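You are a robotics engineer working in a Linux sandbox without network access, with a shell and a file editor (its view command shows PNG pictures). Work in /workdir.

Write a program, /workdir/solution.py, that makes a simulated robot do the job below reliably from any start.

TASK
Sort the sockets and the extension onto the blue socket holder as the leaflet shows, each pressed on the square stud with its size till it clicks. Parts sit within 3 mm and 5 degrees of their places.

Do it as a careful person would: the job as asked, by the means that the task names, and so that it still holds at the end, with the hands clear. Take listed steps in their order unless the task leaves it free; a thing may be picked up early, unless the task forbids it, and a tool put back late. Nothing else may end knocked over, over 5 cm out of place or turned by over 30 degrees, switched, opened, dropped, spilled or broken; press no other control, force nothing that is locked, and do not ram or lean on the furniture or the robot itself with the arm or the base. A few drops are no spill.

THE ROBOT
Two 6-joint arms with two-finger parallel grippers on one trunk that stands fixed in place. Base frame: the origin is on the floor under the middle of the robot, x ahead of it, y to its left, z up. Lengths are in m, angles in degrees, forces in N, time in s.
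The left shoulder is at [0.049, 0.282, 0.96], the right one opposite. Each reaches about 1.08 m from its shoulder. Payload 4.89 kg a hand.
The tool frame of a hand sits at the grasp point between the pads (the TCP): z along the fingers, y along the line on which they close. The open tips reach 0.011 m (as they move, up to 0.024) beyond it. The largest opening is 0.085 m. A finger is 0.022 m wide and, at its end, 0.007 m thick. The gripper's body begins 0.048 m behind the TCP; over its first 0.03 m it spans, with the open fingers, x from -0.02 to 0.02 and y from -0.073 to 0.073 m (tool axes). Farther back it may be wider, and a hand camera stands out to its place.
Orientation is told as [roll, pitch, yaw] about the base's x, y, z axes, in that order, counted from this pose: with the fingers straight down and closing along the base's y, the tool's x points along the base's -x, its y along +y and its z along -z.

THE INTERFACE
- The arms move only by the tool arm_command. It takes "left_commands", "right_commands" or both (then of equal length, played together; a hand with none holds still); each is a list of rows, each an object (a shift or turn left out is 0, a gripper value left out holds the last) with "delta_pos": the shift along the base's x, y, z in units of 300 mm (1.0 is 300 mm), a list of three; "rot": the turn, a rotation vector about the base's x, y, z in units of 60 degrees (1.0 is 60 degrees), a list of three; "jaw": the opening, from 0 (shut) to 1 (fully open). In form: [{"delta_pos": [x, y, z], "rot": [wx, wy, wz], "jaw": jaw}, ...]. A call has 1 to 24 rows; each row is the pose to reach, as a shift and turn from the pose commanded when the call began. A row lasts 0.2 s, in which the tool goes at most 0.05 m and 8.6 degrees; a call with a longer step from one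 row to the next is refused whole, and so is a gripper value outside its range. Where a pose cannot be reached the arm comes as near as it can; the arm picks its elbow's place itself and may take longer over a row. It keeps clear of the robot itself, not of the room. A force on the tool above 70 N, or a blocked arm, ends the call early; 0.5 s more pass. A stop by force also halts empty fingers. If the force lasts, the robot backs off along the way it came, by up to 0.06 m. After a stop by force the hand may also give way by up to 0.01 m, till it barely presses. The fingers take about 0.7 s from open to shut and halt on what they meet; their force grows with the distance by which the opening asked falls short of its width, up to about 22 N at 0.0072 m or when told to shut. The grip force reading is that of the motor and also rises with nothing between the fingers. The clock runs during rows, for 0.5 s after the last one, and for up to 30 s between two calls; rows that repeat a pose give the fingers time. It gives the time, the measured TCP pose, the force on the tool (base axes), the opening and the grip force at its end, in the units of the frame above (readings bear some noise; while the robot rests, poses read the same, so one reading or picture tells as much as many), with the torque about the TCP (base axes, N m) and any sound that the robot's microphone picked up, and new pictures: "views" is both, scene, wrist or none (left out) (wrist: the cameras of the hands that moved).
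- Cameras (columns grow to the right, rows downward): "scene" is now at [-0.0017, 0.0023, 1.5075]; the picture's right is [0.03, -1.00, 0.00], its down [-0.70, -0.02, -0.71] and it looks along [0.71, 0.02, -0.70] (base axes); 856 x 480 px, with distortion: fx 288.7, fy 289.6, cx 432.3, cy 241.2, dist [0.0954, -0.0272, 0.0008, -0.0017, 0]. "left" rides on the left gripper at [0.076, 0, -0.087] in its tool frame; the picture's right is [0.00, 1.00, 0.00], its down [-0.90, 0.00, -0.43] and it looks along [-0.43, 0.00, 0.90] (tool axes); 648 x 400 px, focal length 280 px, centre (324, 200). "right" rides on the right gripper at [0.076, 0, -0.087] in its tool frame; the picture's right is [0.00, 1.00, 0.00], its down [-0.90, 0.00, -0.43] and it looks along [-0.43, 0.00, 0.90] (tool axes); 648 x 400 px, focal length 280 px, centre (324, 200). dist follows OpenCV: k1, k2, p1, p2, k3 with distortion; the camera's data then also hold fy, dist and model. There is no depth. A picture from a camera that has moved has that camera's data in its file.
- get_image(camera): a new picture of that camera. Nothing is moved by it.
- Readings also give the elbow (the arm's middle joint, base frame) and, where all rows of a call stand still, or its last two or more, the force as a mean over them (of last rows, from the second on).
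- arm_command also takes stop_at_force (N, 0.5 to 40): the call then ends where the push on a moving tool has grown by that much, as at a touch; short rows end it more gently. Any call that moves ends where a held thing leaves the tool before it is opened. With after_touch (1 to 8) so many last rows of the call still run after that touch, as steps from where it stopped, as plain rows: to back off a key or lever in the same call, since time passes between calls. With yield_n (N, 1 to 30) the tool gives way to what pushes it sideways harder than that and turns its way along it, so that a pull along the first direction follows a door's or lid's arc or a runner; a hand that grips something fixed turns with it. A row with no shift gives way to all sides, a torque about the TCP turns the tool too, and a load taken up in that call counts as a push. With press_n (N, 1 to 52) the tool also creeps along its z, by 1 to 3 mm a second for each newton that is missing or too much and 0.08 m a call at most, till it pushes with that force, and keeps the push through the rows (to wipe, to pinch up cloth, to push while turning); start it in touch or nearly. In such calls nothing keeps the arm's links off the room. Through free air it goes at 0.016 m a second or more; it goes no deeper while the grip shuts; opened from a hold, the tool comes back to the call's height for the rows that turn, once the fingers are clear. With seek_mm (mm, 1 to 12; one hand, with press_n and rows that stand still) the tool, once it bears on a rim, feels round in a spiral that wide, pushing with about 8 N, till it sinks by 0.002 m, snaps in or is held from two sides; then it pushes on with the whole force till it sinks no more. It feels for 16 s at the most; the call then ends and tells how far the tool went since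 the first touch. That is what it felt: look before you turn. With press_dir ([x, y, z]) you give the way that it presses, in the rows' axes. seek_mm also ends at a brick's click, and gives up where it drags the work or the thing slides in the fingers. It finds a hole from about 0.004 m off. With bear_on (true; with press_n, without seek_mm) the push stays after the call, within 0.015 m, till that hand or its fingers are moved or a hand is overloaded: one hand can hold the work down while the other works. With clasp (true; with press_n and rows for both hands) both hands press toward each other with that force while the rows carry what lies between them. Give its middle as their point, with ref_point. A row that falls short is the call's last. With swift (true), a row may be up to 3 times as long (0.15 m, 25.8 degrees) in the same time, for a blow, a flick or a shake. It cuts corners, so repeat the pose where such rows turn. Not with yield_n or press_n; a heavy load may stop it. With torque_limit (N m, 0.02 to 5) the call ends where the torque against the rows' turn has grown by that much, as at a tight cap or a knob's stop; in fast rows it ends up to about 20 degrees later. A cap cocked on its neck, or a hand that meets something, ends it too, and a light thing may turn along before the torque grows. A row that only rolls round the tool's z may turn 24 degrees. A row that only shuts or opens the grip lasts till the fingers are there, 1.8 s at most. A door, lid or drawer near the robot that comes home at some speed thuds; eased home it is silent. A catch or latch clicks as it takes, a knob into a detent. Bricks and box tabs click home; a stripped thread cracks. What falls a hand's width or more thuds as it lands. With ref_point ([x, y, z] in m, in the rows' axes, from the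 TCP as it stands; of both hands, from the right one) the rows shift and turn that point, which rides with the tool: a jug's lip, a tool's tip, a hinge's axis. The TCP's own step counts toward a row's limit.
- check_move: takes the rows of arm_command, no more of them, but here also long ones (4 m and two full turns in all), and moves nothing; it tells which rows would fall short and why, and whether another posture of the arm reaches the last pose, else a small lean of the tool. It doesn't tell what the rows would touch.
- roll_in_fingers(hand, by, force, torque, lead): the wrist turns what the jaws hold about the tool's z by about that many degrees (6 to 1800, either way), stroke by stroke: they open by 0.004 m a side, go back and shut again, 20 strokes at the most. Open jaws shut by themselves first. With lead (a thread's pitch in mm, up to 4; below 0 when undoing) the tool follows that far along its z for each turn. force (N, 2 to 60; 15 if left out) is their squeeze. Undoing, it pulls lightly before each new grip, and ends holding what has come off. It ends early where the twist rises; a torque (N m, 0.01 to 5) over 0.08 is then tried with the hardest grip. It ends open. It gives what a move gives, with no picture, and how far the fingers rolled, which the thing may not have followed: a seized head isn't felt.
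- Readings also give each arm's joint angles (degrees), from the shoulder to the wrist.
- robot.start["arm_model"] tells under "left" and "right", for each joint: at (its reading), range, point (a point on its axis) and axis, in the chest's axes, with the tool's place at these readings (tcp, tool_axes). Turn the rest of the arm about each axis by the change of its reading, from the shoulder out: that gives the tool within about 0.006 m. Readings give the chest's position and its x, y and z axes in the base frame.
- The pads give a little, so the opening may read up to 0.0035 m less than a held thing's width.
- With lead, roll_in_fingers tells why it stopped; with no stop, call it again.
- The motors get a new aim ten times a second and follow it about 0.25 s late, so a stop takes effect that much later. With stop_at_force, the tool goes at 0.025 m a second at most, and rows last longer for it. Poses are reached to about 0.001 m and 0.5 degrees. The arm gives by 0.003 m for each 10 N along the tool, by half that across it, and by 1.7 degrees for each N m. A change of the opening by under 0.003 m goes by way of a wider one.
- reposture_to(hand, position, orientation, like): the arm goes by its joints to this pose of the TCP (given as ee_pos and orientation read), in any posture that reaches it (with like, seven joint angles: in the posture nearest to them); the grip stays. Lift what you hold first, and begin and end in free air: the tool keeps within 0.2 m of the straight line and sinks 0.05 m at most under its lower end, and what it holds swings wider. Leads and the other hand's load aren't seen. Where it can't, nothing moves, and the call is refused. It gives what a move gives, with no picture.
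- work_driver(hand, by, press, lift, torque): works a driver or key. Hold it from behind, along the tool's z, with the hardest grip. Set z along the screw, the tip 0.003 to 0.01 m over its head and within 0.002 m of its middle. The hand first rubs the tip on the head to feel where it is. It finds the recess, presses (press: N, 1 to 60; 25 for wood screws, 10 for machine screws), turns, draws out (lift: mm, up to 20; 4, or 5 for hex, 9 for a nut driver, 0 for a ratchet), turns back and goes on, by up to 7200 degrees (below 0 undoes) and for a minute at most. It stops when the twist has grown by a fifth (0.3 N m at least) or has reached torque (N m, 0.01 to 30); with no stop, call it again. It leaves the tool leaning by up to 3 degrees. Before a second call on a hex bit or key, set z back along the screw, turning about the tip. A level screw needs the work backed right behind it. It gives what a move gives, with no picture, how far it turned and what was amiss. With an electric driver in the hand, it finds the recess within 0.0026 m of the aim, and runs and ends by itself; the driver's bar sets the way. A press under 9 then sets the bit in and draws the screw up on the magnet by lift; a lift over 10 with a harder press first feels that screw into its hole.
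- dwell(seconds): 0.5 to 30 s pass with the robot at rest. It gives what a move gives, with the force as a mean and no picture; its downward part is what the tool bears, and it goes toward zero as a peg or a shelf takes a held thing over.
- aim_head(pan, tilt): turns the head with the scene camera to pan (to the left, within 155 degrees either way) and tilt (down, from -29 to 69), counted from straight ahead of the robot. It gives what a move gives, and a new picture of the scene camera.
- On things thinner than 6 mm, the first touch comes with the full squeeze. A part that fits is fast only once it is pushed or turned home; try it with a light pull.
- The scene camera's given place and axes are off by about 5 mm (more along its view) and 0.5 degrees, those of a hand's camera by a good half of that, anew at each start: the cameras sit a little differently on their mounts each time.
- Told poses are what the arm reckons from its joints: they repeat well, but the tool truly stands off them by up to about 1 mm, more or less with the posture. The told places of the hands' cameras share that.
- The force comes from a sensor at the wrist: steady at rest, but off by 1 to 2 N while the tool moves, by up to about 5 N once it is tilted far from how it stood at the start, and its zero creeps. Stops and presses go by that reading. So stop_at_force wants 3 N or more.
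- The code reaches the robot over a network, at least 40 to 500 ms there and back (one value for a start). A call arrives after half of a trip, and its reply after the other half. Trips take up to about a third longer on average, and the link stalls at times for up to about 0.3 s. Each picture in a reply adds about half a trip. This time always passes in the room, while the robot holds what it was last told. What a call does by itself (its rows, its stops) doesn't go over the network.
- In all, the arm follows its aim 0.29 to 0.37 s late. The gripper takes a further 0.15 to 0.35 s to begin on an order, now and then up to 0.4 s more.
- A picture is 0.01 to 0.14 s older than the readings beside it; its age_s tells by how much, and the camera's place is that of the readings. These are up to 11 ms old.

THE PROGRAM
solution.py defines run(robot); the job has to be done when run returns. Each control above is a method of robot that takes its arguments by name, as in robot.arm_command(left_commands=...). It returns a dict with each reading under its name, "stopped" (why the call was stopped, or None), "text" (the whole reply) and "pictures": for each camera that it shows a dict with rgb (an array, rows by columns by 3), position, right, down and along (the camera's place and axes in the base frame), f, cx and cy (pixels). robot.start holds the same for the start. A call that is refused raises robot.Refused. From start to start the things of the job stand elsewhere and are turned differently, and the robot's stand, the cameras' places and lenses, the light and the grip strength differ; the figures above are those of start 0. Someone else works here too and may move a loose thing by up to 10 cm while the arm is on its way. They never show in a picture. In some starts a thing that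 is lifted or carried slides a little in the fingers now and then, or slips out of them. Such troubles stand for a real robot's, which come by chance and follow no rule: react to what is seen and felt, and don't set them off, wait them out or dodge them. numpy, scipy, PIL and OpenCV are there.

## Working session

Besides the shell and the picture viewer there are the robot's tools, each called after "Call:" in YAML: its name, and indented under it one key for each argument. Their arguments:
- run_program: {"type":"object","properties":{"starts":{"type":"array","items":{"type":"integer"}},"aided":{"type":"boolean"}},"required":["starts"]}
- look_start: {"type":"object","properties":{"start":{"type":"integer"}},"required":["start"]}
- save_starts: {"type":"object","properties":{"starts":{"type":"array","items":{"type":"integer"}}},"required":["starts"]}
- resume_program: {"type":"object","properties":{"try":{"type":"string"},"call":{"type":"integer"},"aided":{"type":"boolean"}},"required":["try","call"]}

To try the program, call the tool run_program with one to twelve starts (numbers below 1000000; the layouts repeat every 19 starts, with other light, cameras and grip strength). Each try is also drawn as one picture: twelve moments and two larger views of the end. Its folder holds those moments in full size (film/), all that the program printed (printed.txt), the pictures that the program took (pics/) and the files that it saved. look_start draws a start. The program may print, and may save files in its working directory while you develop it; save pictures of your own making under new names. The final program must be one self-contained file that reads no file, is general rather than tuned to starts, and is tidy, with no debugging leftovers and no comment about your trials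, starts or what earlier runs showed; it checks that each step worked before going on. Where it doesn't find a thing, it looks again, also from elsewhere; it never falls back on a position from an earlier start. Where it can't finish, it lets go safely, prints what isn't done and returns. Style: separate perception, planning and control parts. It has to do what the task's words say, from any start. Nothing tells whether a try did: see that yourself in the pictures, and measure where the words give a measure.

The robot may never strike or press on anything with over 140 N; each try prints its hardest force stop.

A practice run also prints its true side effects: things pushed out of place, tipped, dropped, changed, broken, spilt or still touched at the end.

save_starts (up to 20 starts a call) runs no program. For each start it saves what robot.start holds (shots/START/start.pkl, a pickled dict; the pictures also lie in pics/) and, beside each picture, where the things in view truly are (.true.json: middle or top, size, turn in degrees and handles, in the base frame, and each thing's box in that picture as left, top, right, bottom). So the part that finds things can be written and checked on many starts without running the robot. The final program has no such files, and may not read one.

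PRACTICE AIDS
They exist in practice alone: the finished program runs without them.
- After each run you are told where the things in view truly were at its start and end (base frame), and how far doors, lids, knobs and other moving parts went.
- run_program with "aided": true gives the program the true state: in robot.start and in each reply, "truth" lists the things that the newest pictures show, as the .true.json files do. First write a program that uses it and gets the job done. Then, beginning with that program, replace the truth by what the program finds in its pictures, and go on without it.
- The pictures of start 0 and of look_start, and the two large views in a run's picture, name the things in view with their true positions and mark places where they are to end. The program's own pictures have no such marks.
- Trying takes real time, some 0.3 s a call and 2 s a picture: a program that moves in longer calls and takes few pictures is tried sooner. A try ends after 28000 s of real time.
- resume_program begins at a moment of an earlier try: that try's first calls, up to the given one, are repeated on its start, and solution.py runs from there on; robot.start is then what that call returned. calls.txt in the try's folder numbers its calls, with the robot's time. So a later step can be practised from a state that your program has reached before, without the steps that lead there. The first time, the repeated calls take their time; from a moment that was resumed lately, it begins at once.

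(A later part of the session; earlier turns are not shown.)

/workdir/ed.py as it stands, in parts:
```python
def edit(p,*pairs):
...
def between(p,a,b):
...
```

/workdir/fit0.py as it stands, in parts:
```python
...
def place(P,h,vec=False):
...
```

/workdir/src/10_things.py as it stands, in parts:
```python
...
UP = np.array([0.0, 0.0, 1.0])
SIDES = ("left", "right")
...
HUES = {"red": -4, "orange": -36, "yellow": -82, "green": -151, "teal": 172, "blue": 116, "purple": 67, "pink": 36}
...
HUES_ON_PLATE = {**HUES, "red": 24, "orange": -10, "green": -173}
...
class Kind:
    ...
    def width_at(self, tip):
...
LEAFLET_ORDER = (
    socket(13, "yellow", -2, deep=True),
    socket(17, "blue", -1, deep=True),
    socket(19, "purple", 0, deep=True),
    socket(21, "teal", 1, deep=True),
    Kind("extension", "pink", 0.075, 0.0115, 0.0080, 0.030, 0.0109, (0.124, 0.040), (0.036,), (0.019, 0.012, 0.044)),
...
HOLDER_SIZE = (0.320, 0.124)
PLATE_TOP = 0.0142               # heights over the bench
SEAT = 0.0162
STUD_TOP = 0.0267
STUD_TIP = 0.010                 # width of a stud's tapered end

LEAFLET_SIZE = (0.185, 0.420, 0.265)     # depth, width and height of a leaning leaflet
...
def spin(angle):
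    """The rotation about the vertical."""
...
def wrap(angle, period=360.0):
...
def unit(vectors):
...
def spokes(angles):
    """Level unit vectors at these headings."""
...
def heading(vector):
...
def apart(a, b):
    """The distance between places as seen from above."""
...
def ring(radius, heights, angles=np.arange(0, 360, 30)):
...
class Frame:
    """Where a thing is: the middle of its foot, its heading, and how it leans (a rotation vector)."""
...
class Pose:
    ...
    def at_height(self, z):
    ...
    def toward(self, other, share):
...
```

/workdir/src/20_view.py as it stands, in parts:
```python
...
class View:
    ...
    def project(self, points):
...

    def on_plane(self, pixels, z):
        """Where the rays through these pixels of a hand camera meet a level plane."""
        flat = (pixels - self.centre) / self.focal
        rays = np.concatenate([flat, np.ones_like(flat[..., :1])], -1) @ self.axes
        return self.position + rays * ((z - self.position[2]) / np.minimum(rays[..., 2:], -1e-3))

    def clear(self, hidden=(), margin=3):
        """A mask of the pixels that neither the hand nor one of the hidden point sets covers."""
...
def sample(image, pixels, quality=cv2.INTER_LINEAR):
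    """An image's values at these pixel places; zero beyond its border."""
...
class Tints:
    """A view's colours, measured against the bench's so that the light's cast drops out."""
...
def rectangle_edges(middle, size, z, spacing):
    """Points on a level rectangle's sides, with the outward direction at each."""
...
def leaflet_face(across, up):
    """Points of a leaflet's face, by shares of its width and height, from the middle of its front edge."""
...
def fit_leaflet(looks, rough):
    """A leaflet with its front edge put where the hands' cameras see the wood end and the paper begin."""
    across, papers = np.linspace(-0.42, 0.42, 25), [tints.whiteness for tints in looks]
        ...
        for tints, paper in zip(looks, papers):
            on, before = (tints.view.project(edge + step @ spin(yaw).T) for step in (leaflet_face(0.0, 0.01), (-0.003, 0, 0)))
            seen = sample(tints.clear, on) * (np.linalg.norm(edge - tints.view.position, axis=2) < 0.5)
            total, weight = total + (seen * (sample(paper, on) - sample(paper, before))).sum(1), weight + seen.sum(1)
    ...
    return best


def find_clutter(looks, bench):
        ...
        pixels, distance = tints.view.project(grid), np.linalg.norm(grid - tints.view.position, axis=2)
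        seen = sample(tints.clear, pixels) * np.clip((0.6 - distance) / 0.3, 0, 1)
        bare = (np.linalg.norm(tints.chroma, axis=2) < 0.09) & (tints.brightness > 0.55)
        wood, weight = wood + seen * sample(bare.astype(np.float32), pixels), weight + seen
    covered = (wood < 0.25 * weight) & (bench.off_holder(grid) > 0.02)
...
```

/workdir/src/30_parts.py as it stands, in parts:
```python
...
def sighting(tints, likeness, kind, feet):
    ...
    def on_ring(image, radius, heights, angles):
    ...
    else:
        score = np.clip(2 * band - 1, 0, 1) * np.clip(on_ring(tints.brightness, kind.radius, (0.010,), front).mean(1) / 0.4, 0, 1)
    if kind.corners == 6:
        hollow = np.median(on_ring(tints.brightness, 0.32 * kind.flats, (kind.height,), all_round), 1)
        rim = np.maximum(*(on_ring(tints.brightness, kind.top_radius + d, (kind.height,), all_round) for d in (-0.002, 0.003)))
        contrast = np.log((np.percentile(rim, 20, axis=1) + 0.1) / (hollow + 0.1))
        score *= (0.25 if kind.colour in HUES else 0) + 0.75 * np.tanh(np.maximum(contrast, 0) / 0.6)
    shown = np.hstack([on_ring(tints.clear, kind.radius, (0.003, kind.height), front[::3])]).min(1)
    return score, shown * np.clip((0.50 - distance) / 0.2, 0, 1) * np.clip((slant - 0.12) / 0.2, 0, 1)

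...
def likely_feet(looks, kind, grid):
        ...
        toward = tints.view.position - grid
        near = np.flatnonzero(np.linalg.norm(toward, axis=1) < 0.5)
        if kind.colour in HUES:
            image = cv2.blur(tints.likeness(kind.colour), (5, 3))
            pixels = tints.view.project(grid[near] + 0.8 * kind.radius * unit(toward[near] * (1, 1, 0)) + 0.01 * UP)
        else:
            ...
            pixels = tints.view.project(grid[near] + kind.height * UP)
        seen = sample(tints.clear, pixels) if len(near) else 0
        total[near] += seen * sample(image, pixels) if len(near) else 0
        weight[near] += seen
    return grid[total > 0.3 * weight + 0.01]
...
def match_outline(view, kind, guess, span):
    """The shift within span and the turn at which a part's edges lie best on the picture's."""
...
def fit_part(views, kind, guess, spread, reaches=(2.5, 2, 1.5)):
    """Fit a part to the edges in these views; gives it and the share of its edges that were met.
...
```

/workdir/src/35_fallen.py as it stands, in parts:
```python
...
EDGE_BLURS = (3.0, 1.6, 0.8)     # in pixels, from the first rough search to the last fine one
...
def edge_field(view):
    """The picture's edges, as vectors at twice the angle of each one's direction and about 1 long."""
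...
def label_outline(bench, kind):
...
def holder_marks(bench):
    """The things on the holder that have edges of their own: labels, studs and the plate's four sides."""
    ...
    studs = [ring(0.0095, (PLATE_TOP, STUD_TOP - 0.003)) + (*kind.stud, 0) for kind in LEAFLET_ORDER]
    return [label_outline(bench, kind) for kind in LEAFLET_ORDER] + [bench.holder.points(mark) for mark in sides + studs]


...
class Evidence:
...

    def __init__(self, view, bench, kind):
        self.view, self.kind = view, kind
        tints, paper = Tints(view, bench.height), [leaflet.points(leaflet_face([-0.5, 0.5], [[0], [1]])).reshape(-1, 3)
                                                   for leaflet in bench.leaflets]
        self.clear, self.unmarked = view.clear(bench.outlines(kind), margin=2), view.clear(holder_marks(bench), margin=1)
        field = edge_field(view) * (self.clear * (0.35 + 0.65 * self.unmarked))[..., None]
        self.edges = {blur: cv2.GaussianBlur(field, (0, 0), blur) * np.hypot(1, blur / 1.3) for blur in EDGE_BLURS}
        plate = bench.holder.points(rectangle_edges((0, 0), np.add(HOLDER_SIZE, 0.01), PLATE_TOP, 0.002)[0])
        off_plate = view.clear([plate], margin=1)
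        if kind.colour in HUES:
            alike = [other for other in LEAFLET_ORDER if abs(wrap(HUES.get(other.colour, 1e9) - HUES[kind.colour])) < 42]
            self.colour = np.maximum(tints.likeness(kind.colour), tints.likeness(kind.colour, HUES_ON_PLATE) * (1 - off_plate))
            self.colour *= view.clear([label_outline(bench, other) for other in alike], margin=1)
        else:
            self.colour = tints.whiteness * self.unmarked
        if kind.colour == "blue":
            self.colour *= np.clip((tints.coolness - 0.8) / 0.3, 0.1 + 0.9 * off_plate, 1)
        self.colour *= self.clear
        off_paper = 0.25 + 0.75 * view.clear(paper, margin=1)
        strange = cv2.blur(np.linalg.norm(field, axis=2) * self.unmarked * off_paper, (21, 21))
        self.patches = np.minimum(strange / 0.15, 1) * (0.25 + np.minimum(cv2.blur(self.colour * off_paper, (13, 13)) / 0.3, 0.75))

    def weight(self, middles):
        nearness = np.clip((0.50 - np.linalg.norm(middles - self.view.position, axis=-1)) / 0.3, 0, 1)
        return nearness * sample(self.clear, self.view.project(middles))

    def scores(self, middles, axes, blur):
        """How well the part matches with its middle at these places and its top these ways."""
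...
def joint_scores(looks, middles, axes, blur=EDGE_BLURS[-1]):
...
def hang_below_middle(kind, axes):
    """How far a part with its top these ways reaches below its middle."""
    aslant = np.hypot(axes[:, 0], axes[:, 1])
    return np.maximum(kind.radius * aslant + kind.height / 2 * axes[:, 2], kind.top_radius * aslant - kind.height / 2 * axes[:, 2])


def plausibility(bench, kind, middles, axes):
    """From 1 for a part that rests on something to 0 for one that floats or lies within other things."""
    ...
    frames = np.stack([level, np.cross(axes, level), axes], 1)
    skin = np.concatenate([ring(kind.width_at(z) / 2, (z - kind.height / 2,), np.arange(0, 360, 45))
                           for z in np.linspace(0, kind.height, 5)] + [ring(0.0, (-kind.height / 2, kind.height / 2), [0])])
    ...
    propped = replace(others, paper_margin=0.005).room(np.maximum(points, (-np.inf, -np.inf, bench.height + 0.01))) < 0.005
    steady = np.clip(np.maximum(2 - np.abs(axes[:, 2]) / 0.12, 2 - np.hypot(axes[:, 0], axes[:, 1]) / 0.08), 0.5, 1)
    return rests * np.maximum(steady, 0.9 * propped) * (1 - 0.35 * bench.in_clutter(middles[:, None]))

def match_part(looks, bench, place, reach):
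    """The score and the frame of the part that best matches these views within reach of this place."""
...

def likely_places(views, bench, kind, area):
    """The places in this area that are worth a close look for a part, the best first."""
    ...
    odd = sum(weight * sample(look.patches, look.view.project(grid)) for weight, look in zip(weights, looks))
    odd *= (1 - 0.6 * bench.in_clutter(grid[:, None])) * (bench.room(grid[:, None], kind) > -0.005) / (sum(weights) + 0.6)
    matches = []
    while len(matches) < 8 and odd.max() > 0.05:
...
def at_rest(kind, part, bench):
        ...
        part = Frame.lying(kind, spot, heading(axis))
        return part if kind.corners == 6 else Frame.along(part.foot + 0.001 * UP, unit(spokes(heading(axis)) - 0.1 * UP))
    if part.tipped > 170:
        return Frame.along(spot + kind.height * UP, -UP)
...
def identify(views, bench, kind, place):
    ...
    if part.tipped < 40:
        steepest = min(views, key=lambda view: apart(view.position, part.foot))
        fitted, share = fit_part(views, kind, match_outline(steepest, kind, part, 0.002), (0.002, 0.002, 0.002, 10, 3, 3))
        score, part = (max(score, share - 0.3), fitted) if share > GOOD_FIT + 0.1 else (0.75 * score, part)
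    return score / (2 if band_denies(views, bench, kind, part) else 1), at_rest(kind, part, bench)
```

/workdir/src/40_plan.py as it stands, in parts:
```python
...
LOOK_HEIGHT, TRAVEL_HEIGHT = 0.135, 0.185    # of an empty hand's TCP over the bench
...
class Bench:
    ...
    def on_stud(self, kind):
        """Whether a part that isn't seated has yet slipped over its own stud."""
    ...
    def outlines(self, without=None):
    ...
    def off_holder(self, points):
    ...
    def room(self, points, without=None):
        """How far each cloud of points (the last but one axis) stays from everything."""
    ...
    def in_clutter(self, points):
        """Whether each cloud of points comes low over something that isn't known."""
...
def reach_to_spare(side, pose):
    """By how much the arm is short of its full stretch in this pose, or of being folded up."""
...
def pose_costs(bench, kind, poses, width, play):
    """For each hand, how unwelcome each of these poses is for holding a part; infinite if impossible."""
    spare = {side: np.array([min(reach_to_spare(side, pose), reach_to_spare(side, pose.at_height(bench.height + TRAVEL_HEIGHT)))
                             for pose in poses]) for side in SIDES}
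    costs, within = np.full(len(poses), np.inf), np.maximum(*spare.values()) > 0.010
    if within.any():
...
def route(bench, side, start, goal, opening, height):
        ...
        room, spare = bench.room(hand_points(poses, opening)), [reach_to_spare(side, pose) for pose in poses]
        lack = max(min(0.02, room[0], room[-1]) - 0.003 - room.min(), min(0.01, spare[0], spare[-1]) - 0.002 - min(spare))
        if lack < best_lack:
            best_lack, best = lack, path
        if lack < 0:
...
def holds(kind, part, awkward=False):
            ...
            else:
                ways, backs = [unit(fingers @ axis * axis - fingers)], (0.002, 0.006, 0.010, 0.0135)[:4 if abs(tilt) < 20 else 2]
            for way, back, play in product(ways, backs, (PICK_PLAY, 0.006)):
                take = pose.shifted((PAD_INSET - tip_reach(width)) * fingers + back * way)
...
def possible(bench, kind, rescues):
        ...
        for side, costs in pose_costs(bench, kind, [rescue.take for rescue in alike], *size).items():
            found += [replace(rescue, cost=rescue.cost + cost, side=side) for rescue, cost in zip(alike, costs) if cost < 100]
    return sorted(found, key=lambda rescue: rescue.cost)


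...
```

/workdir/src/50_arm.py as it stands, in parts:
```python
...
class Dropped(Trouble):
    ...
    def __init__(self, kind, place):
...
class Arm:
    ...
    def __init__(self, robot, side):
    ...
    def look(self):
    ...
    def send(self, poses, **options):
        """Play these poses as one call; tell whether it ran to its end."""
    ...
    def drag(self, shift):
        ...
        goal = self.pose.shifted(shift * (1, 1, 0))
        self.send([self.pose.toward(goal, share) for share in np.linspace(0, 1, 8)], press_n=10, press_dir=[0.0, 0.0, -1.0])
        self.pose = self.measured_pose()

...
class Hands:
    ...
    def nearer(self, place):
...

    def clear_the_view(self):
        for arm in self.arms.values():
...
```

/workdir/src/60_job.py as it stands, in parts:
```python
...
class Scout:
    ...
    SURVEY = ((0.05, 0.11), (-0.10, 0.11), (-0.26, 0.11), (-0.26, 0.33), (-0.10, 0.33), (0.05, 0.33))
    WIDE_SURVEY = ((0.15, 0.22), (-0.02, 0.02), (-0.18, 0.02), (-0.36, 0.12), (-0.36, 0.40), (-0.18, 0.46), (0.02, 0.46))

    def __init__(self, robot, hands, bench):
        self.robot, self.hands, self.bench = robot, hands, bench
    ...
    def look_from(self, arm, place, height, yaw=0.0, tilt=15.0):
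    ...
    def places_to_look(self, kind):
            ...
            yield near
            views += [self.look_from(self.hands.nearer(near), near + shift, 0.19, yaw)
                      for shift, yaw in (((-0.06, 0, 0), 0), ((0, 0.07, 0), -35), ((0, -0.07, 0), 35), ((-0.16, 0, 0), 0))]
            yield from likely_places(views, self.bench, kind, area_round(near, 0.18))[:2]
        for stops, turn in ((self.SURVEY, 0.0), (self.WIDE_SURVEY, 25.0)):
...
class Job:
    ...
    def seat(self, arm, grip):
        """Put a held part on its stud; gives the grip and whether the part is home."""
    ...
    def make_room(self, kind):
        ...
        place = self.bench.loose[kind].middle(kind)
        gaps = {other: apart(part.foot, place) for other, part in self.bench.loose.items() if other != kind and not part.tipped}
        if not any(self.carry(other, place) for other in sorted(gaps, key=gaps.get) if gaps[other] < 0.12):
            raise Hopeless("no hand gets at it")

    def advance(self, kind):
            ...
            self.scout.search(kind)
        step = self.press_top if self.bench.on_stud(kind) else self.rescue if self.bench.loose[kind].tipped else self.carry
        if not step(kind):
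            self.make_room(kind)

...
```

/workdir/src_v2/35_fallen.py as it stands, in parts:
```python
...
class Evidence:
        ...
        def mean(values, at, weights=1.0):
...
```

```bash
cd /workdir && python - <<'E'
from ed import *
s=open('src/10_things.py').read().rstrip('\n')+'\n'; open('src/10_things.py','w').write(s)
edit('src/10_things.py',("STUD_TIP = 0.010                 # width of a stud's tapered end\n",""))
edit('src/20_view.py',
(between('src/20_view.py','    def on_plane','    def clear'),''),
('''            on, before = (tints.view.project(edge + step @ spin(yaw).T) for step in (leaflet_face(0.0, 0.01), (-0.003, 0, 0)))
''','''            on = tints.view.project(edge + leaflet_face(0.0, 0.01) @ spin(yaw).T)
            before = tints.view.project(edge - 0.003 * spokes(yaw))
'''))
edit('src/30_parts.py',
('''        score = np.clip(2 * band - 1, 0, 1) * np.clip(on_ring(tints.brightness, kind.radius, (0.010,), front).mean(1) / 0.4, 0, 1)
''','''        brightness = on_ring(tints.brightness, kind.radius, (0.010,), front).mean(1)
        score = np.clip(2 * band - 1, 0, 1) * np.clip(brightness / 0.4, 0, 1)
'''),
('''        rim = np.maximum(*(on_ring(tints.brightness, kind.top_radius + d, (kind.height,), all_round) for d in (-0.002, 0.003)))
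''','''        rim = np.maximum(*(on_ring(tints.brightness, kind.top_radius + beyond, (kind.height,), all_round)
                           for beyond in (-0.002, 0.003)))
'''),
('''    shown = np.hstack([on_ring(tints.clear, kind.radius, (0.003, kind.height), front[::3])]).min(1)
''','''    shown = on_ring(tints.clear, kind.radius, (0.003, kind.height), front[::3]).min(1)
'''),
('''        near = np.flatnonzero(np.linalg.norm(toward, axis=1) < 0.5)
''','''        near = np.flatnonzero(np.linalg.norm(toward, axis=1) < 0.5)
        if not len(near):
            continue
'''),
('''        seen = sample(tints.clear, pixels) if len(near) else 0
        total[near] += seen * sample(image, pixels) if len(near) else 0
''','''        seen = sample(tints.clear, pixels)
        total[near] += seen * sample(image, pixels)
'''))
p='src/35_fallen.py'
edit(p,
('''    return [label_outline(bench, kind) for kind in LEAFLET_ORDER] + [bench.holder.points(mark) for mark in sides + studs]
''','''    labels = [label_outline(bench, kind) for kind in LEAFLET_ORDER]
    return labels + [bench.holder.points(mark) for mark in sides + studs]
'''),
(between(p,'    def __init__(self, view, bench, kind):','    def weight'),'''    def __init__(self, view, bench, kind):
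        self.view, self.kind = view, kind
        self.clear = view.clear(bench.outlines(kind), margin=2)
        self.unmarked = view.clear(holder_marks(bench), margin=1)
        self.colour = self.band_colour(bench) * self.clear
        edges = edge_field(view) * (self.clear * (0.35 + 0.65 * self.unmarked))[..., None]
        self.edges = {blur: cv2.GaussianBlur(edges, (0, 0), blur) * np.hypot(1, blur / 1.3) for blur in EDGE_BLURS}
        paper = [leaflet.points(leaflet_face([-0.5, 0.5], [[0], [1]])).reshape(-1, 3) for leaflet in bench.leaflets]
        off_paper = 0.25 + 0.75 * view.clear(paper, margin=1)
        strange = cv2.blur(np.linalg.norm(edges, axis=2) * self.unmarked * off_paper, (21, 21))
        coloured = cv2.blur(self.colour * off_paper, (13, 13))
        self.patches = np.minimum(strange / 0.15, 1) * (0.25 + np.minimum(coloured / 0.3, 0.75))

    def band_colour(self, bench):
        """Where the view has the band's colour, other than on the holder's labels and its plate."""
        view, colour, tints = self.view, self.kind.colour, Tints(self.view, bench.height)
        if colour not in HUES:
            return tints.whiteness * self.unmarked
        plate = bench.holder.points(rectangle_edges((0, 0), np.add(HOLDER_SIZE, 0.01), PLATE_TOP, 0.002)[0])
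        off_plate = view.clear([plate], margin=1)
        likeness = np.maximum(tints.likeness(colour), tints.likeness(colour, HUES_ON_PLATE) * (1 - off_plate))
        if colour == "blue":
            likeness *= np.clip((tints.coolness - 0.8) / 0.3, 0.1 + 0.9 * off_plate, 1)
        alike = [kind for kind in LEAFLET_ORDER if kind.colour in HUES and abs(wrap(HUES[kind.colour] - HUES[colour])) < 42]
        return likeness * view.clear([label_outline(bench, kind) for kind in alike], margin=1)

'''.replace('''        alike = [kind for kind in LEAFLET_ORDER if kind.colour in HUES and abs(wrap(HUES[kind.colour] - HUES[colour])) < 42]
        return likeness * view.clear([label_outline(bench, kind) for kind in alike], margin=1)
''','''        alike = [other for other, hue in HUES.items() if abs(wrap(hue - HUES[colour])) < 42]
        labels = [label_outline(bench, kind) for kind in LEAFLET_ORDER if kind.colour in alike]
        return likeness * view.clear(labels, margin=1)
''')),
('''    aslant = np.hypot(axes[:, 0], axes[:, 1])
    return np.maximum(kind.radius * aslant + kind.height / 2 * axes[:, 2], kind.top_radius * aslant - kind.height / 2 * axes[:, 2])
''','''    aslant, rise = np.hypot(axes[:, 0], axes[:, 1]), kind.height / 2 * axes[:, 2]
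    return np.maximum(kind.radius * aslant + rise, kind.top_radius * aslant - rise)
'''),
(between(p,'    skin = np.concatenate([ring(kind.width_at','    steady ='),'''    rings = [ring(kind.width_at(z) / 2, (z,), np.arange(0, 360, 45)) for z in np.linspace(0, kind.height, 5)]
    skin = np.concatenate([*rings, ring(0.0, (0.0, kind.height), [0])]) - kind.height / 2 * UP
    points = middles[:, None] + skin @ frames
    loose = {other: part for other, part in bench.loose.items() if other != kind}
    others = replace(bench, loose=loose, paper_margin=-0.006)
    rests = np.clip(2 - np.maximum(-others.room(points, kind), others.room(points)) / 0.004, 0, 1)
    raised = np.maximum(points, (-np.inf, -np.inf, bench.height + 0.01))
    propped = replace(others, paper_margin=0.005).room(raised) < 0.005
'''),
(between(p,'def match_part','def likely_places'),'''def first_guesses(looks, bench, place, reach, random):
    """Middles and axes of parts that rest anyhow within reach of this place, or lean on their own stud."""
    kind, count = looks[0].kind, int(1.2e7 * reach ** 2)
    middles = place + random.uniform(-reach, reach, (count, 3))
    level, anyhow, upright = (1, 1, 0.02), (1, 1, 1), (1, 1, 200)
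    axes = unit(random.normal(0, 1, (count, 3)) * random.choice([level, level, anyhow, upright], count))
    rest = random.choice([PLATE_TOP, PLATE_TOP, SEAT, STUD_TOP, 0.0], count) * (bench.off_holder(middles) < 0.005)
    middles[:, 2] = bench.height + rest + hang_below_middle(kind, axes)
    along = middles + np.array([-0.35, 0.0, 0.5])[:, None, None] * kind.height * axes
    keen = np.argsort(-sum(sample(look.patches, look.view.project(along)).sum(0) for look in looks))[:count // 3]
    leaning = unit(UP + random.normal(0, 0.07, (200, 3)))
    return np.r_[middles[keen], bench.seat(kind).foot + kind.height / 2 * leaning], np.r_[axes[keen], leaning]


def match_part(looks, bench, place, reach):
    """The score and the frame of the part that best matches these views within reach of this place."""
    random, kind = np.random.default_rng(0), looks[0].kind
    looks = sorted(looks, key=lambda look: -look.weight(place[None])[0])[:5]
    middles, axes = first_guesses(looks, bench, place, reach, random)
    for blur, spread, kept in zip(np.repeat(EDGE_BLURS, 4), np.geomspace(0.003, 0.0003, 12), np.geomspace(200, 12, 12)):
        scores = joint_scores(looks, middles, axes, blur)
        best = np.argsort(-scores)[:int(8 * kept)]
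        scores[best] *= plausibility(bench, kind, middles[best], axes[best])
        best = best[np.argsort(-scores[best])]
        cells = np.round(np.hstack([middles[best] / (3 * spread), axes[best] / (100 * spread)]))
        best = best[np.sort(np.unique(cells, axis=0, return_index=True)[1])[:int(kept)]]
        score, middle, axis = scores[best[0]], middles[best[0]], axes[best[0]]
        parents = random.choice(best, 700)
        flipped = np.where(random.random((700, 1)) < 0.1, -1, 1)
        turned = unit(axes[parents] + random.normal(0, 1.2 * spread / kind.height, (700, 3)))
        swung = random.uniform(-0.6, 0.6, (700, 1)) * kind.height * (axes[parents] - turned)
        middles = np.r_[middles[best], middles[parents] + swung + random.normal(0, 0.5 * spread, (700, 3))]
        axes = np.r_[axes[best], flipped * turned]
    return score, Frame.along(middle - kind.height / 2 * axis, axis)


'''),
('''    odd *= (1 - 0.6 * bench.in_clutter(grid[:, None])) * (bench.room(grid[:, None], kind) > -0.005) / (sum(weights) + 0.6)
''','''    odd *= (bench.room(grid[:, None], kind) > -0.005) / (sum(weights) + 0.6)
    odd *= 1 - 0.6 * bench.in_clutter(grid[:, None])
'''),
('''        return part if kind.corners == 6 else Frame.along(part.foot + 0.001 * UP, unit(spokes(heading(axis)) - 0.1 * UP))
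''','''        drooping = Frame.along(part.foot + 0.001 * UP, unit(spokes(heading(axis)) - 0.1 * UP))
        return part if kind.corners == 6 else drooping
'''),
('''        steepest = min(views, key=lambda view: apart(view.position, part.foot))
        fitted, share = fit_part(views, kind, match_outline(steepest, kind, part, 0.002), (0.002, 0.002, 0.002, 10, 3, 3))
''','''        guess = match_outline(min(views, key=lambda view: apart(view.position, part.foot)), kind, part, 0.002)
        fitted, share = fit_part(views, kind, guess, (0.002, 0.002, 0.002, 10, 3, 3))
'''))
edit('src/40_plan.py',
('''    spare = {side: np.array([min(reach_to_spare(side, pose), reach_to_spare(side, pose.at_height(bench.height + TRAVEL_HEIGHT)))
                             for pose in poses]) for side in SIDES}
''','''    ends = [(pose, pose.at_height(bench.height + TRAVEL_HEIGHT)) for pose in poses]
    spare = {side: np.array([min(reach_to_spare(side, end) for end in pair) for pair in ends]) for side in SIDES}
'''),
('''        lack = max(min(0.02, room[0], room[-1]) - 0.003 - room.min(), min(0.01, spare[0], spare[-1]) - 0.002 - min(spare))
''','''        lack = max(min(0.02, room[0], room[-1]) - 0.003 - room.min(),
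                   min(0.01, spare[0], spare[-1]) - 0.002 - min(spare))
'''),
('''                ways, backs = [unit(fingers @ axis * axis - fingers)], (0.002, 0.006, 0.010, 0.0135)[:4 if abs(tilt) < 20 else 2]
''','''                ways = [unit(fingers @ axis * axis - fingers)]
                backs = (0.002, 0.006, 0.010, 0.0135) if abs(tilt) < 20 else (0.002, 0.006)
'''),
('''            found += [replace(rescue, cost=rescue.cost + cost, side=side) for rescue, cost in zip(alike, costs) if cost < 100]
''','''            found += [replace(rescue, cost=rescue.cost + cost, side=side)
                      for rescue, cost in zip(alike, costs) if cost < 100]
'''))
edit('src/50_arm.py',
('''        self.send([self.pose.toward(goal, share) for share in np.linspace(0, 1, 8)], press_n=10, press_dir=[0.0, 0.0, -1.0])
''','''        poses = [self.pose.toward(goal, share) for share in np.linspace(0, 1, 8)]
        self.send(poses, press_n=10, press_dir=[0.0, 0.0, -1.0])
'''))
edit('src/60_job.py',
('''    WIDE_SURVEY = ((0.15, 0.22), (-0.02, 0.02), (-0.18, 0.02), (-0.36, 0.12), (-0.36, 0.40), (-0.18, 0.46), (0.02, 0.46))
''','''    WIDE_SURVEY = ((0.15, 0.22), (-0.02, 0.02), (-0.18, 0.02), (-0.36, 0.12),
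                   (-0.36, 0.40), (-0.18, 0.46), (0.02, 0.46))
'''),
('''            views += [self.look_from(self.hands.nearer(near), near + shift, 0.19, yaw)
                      for shift, yaw in (((-0.06, 0, 0), 0), ((0, 0.07, 0), -35), ((0, -0.07, 0), 35), ((-0.16, 0, 0), 0))]
''','''            views += [self.look_from(self.hands.nearer(near), near + (dx, dy, 0), 0.19, yaw)
                      for dx, dy, yaw in ((-0.06, 0, 0), (0, 0.07, -35), (0, -0.07, 35), (-0.16, 0, 0))]
'''),
('''        gaps = {other: apart(part.foot, place) for other, part in self.bench.loose.items() if other != kind and not part.tipped}
''','''        gaps = {other: apart(part.foot, place) for other, part in self.bench.loose.items()
                if other != kind and not part.tipped}
'''),
('''        step = self.press_top if self.bench.on_stud(kind) else self.rescue if self.bench.loose[kind].tipped else self.carry
        if not step(kind):
''','''        if self.bench.on_stud(kind):
            step = self.press_top
        else:
            step = self.rescue if self.bench.loose[kind].tipped else self.carry
        if not step(kind):
'''))
E
./mk.sh; python lint.py; python t36.py; python t26.py 50_0196 53_0212 50_0836
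```

```text
708 0.55 [761. -31. 757.] 6 true: scores [0.51, 0.36, 0.25] plaus 0.90 patch [0.27, 0.07, 0.25] w [1.0, 1.0, 1.0]
722 0.56 [761. -31. 757.] 6 true: scores [0.5, 0.36, 0.25] plaus 0.90 patch [0.31, 0.05, 0.25] w [1.0, 1.0, 1.0]
729 0.56 [762. -31. 757.] 6 true: scores [0.54, 0.49, 0.48] plaus 0.90 patch [0.37, 0.05, 0.27] w [1.0, 1.0, 1.0]
736 0.57 [761. -31. 757.] 6 true: scores [0.49, 0.35, 0.25] plaus 0.90 patch [0.32, 0.04, 0.25] w [1.0, 1.0, 1.0]
50_0196 socket 10 place [658. 198. 882.] ->0.58 [664. 199. 773.] 1 true []
53_0212 socket 10 place [796.  45. 882.] ->0.55 [796.  46. 784.] 1 true []
50_0836 socket 10 place [565. 101. 781.] ->0.24 [577. 103. 789.] 19 true []
```

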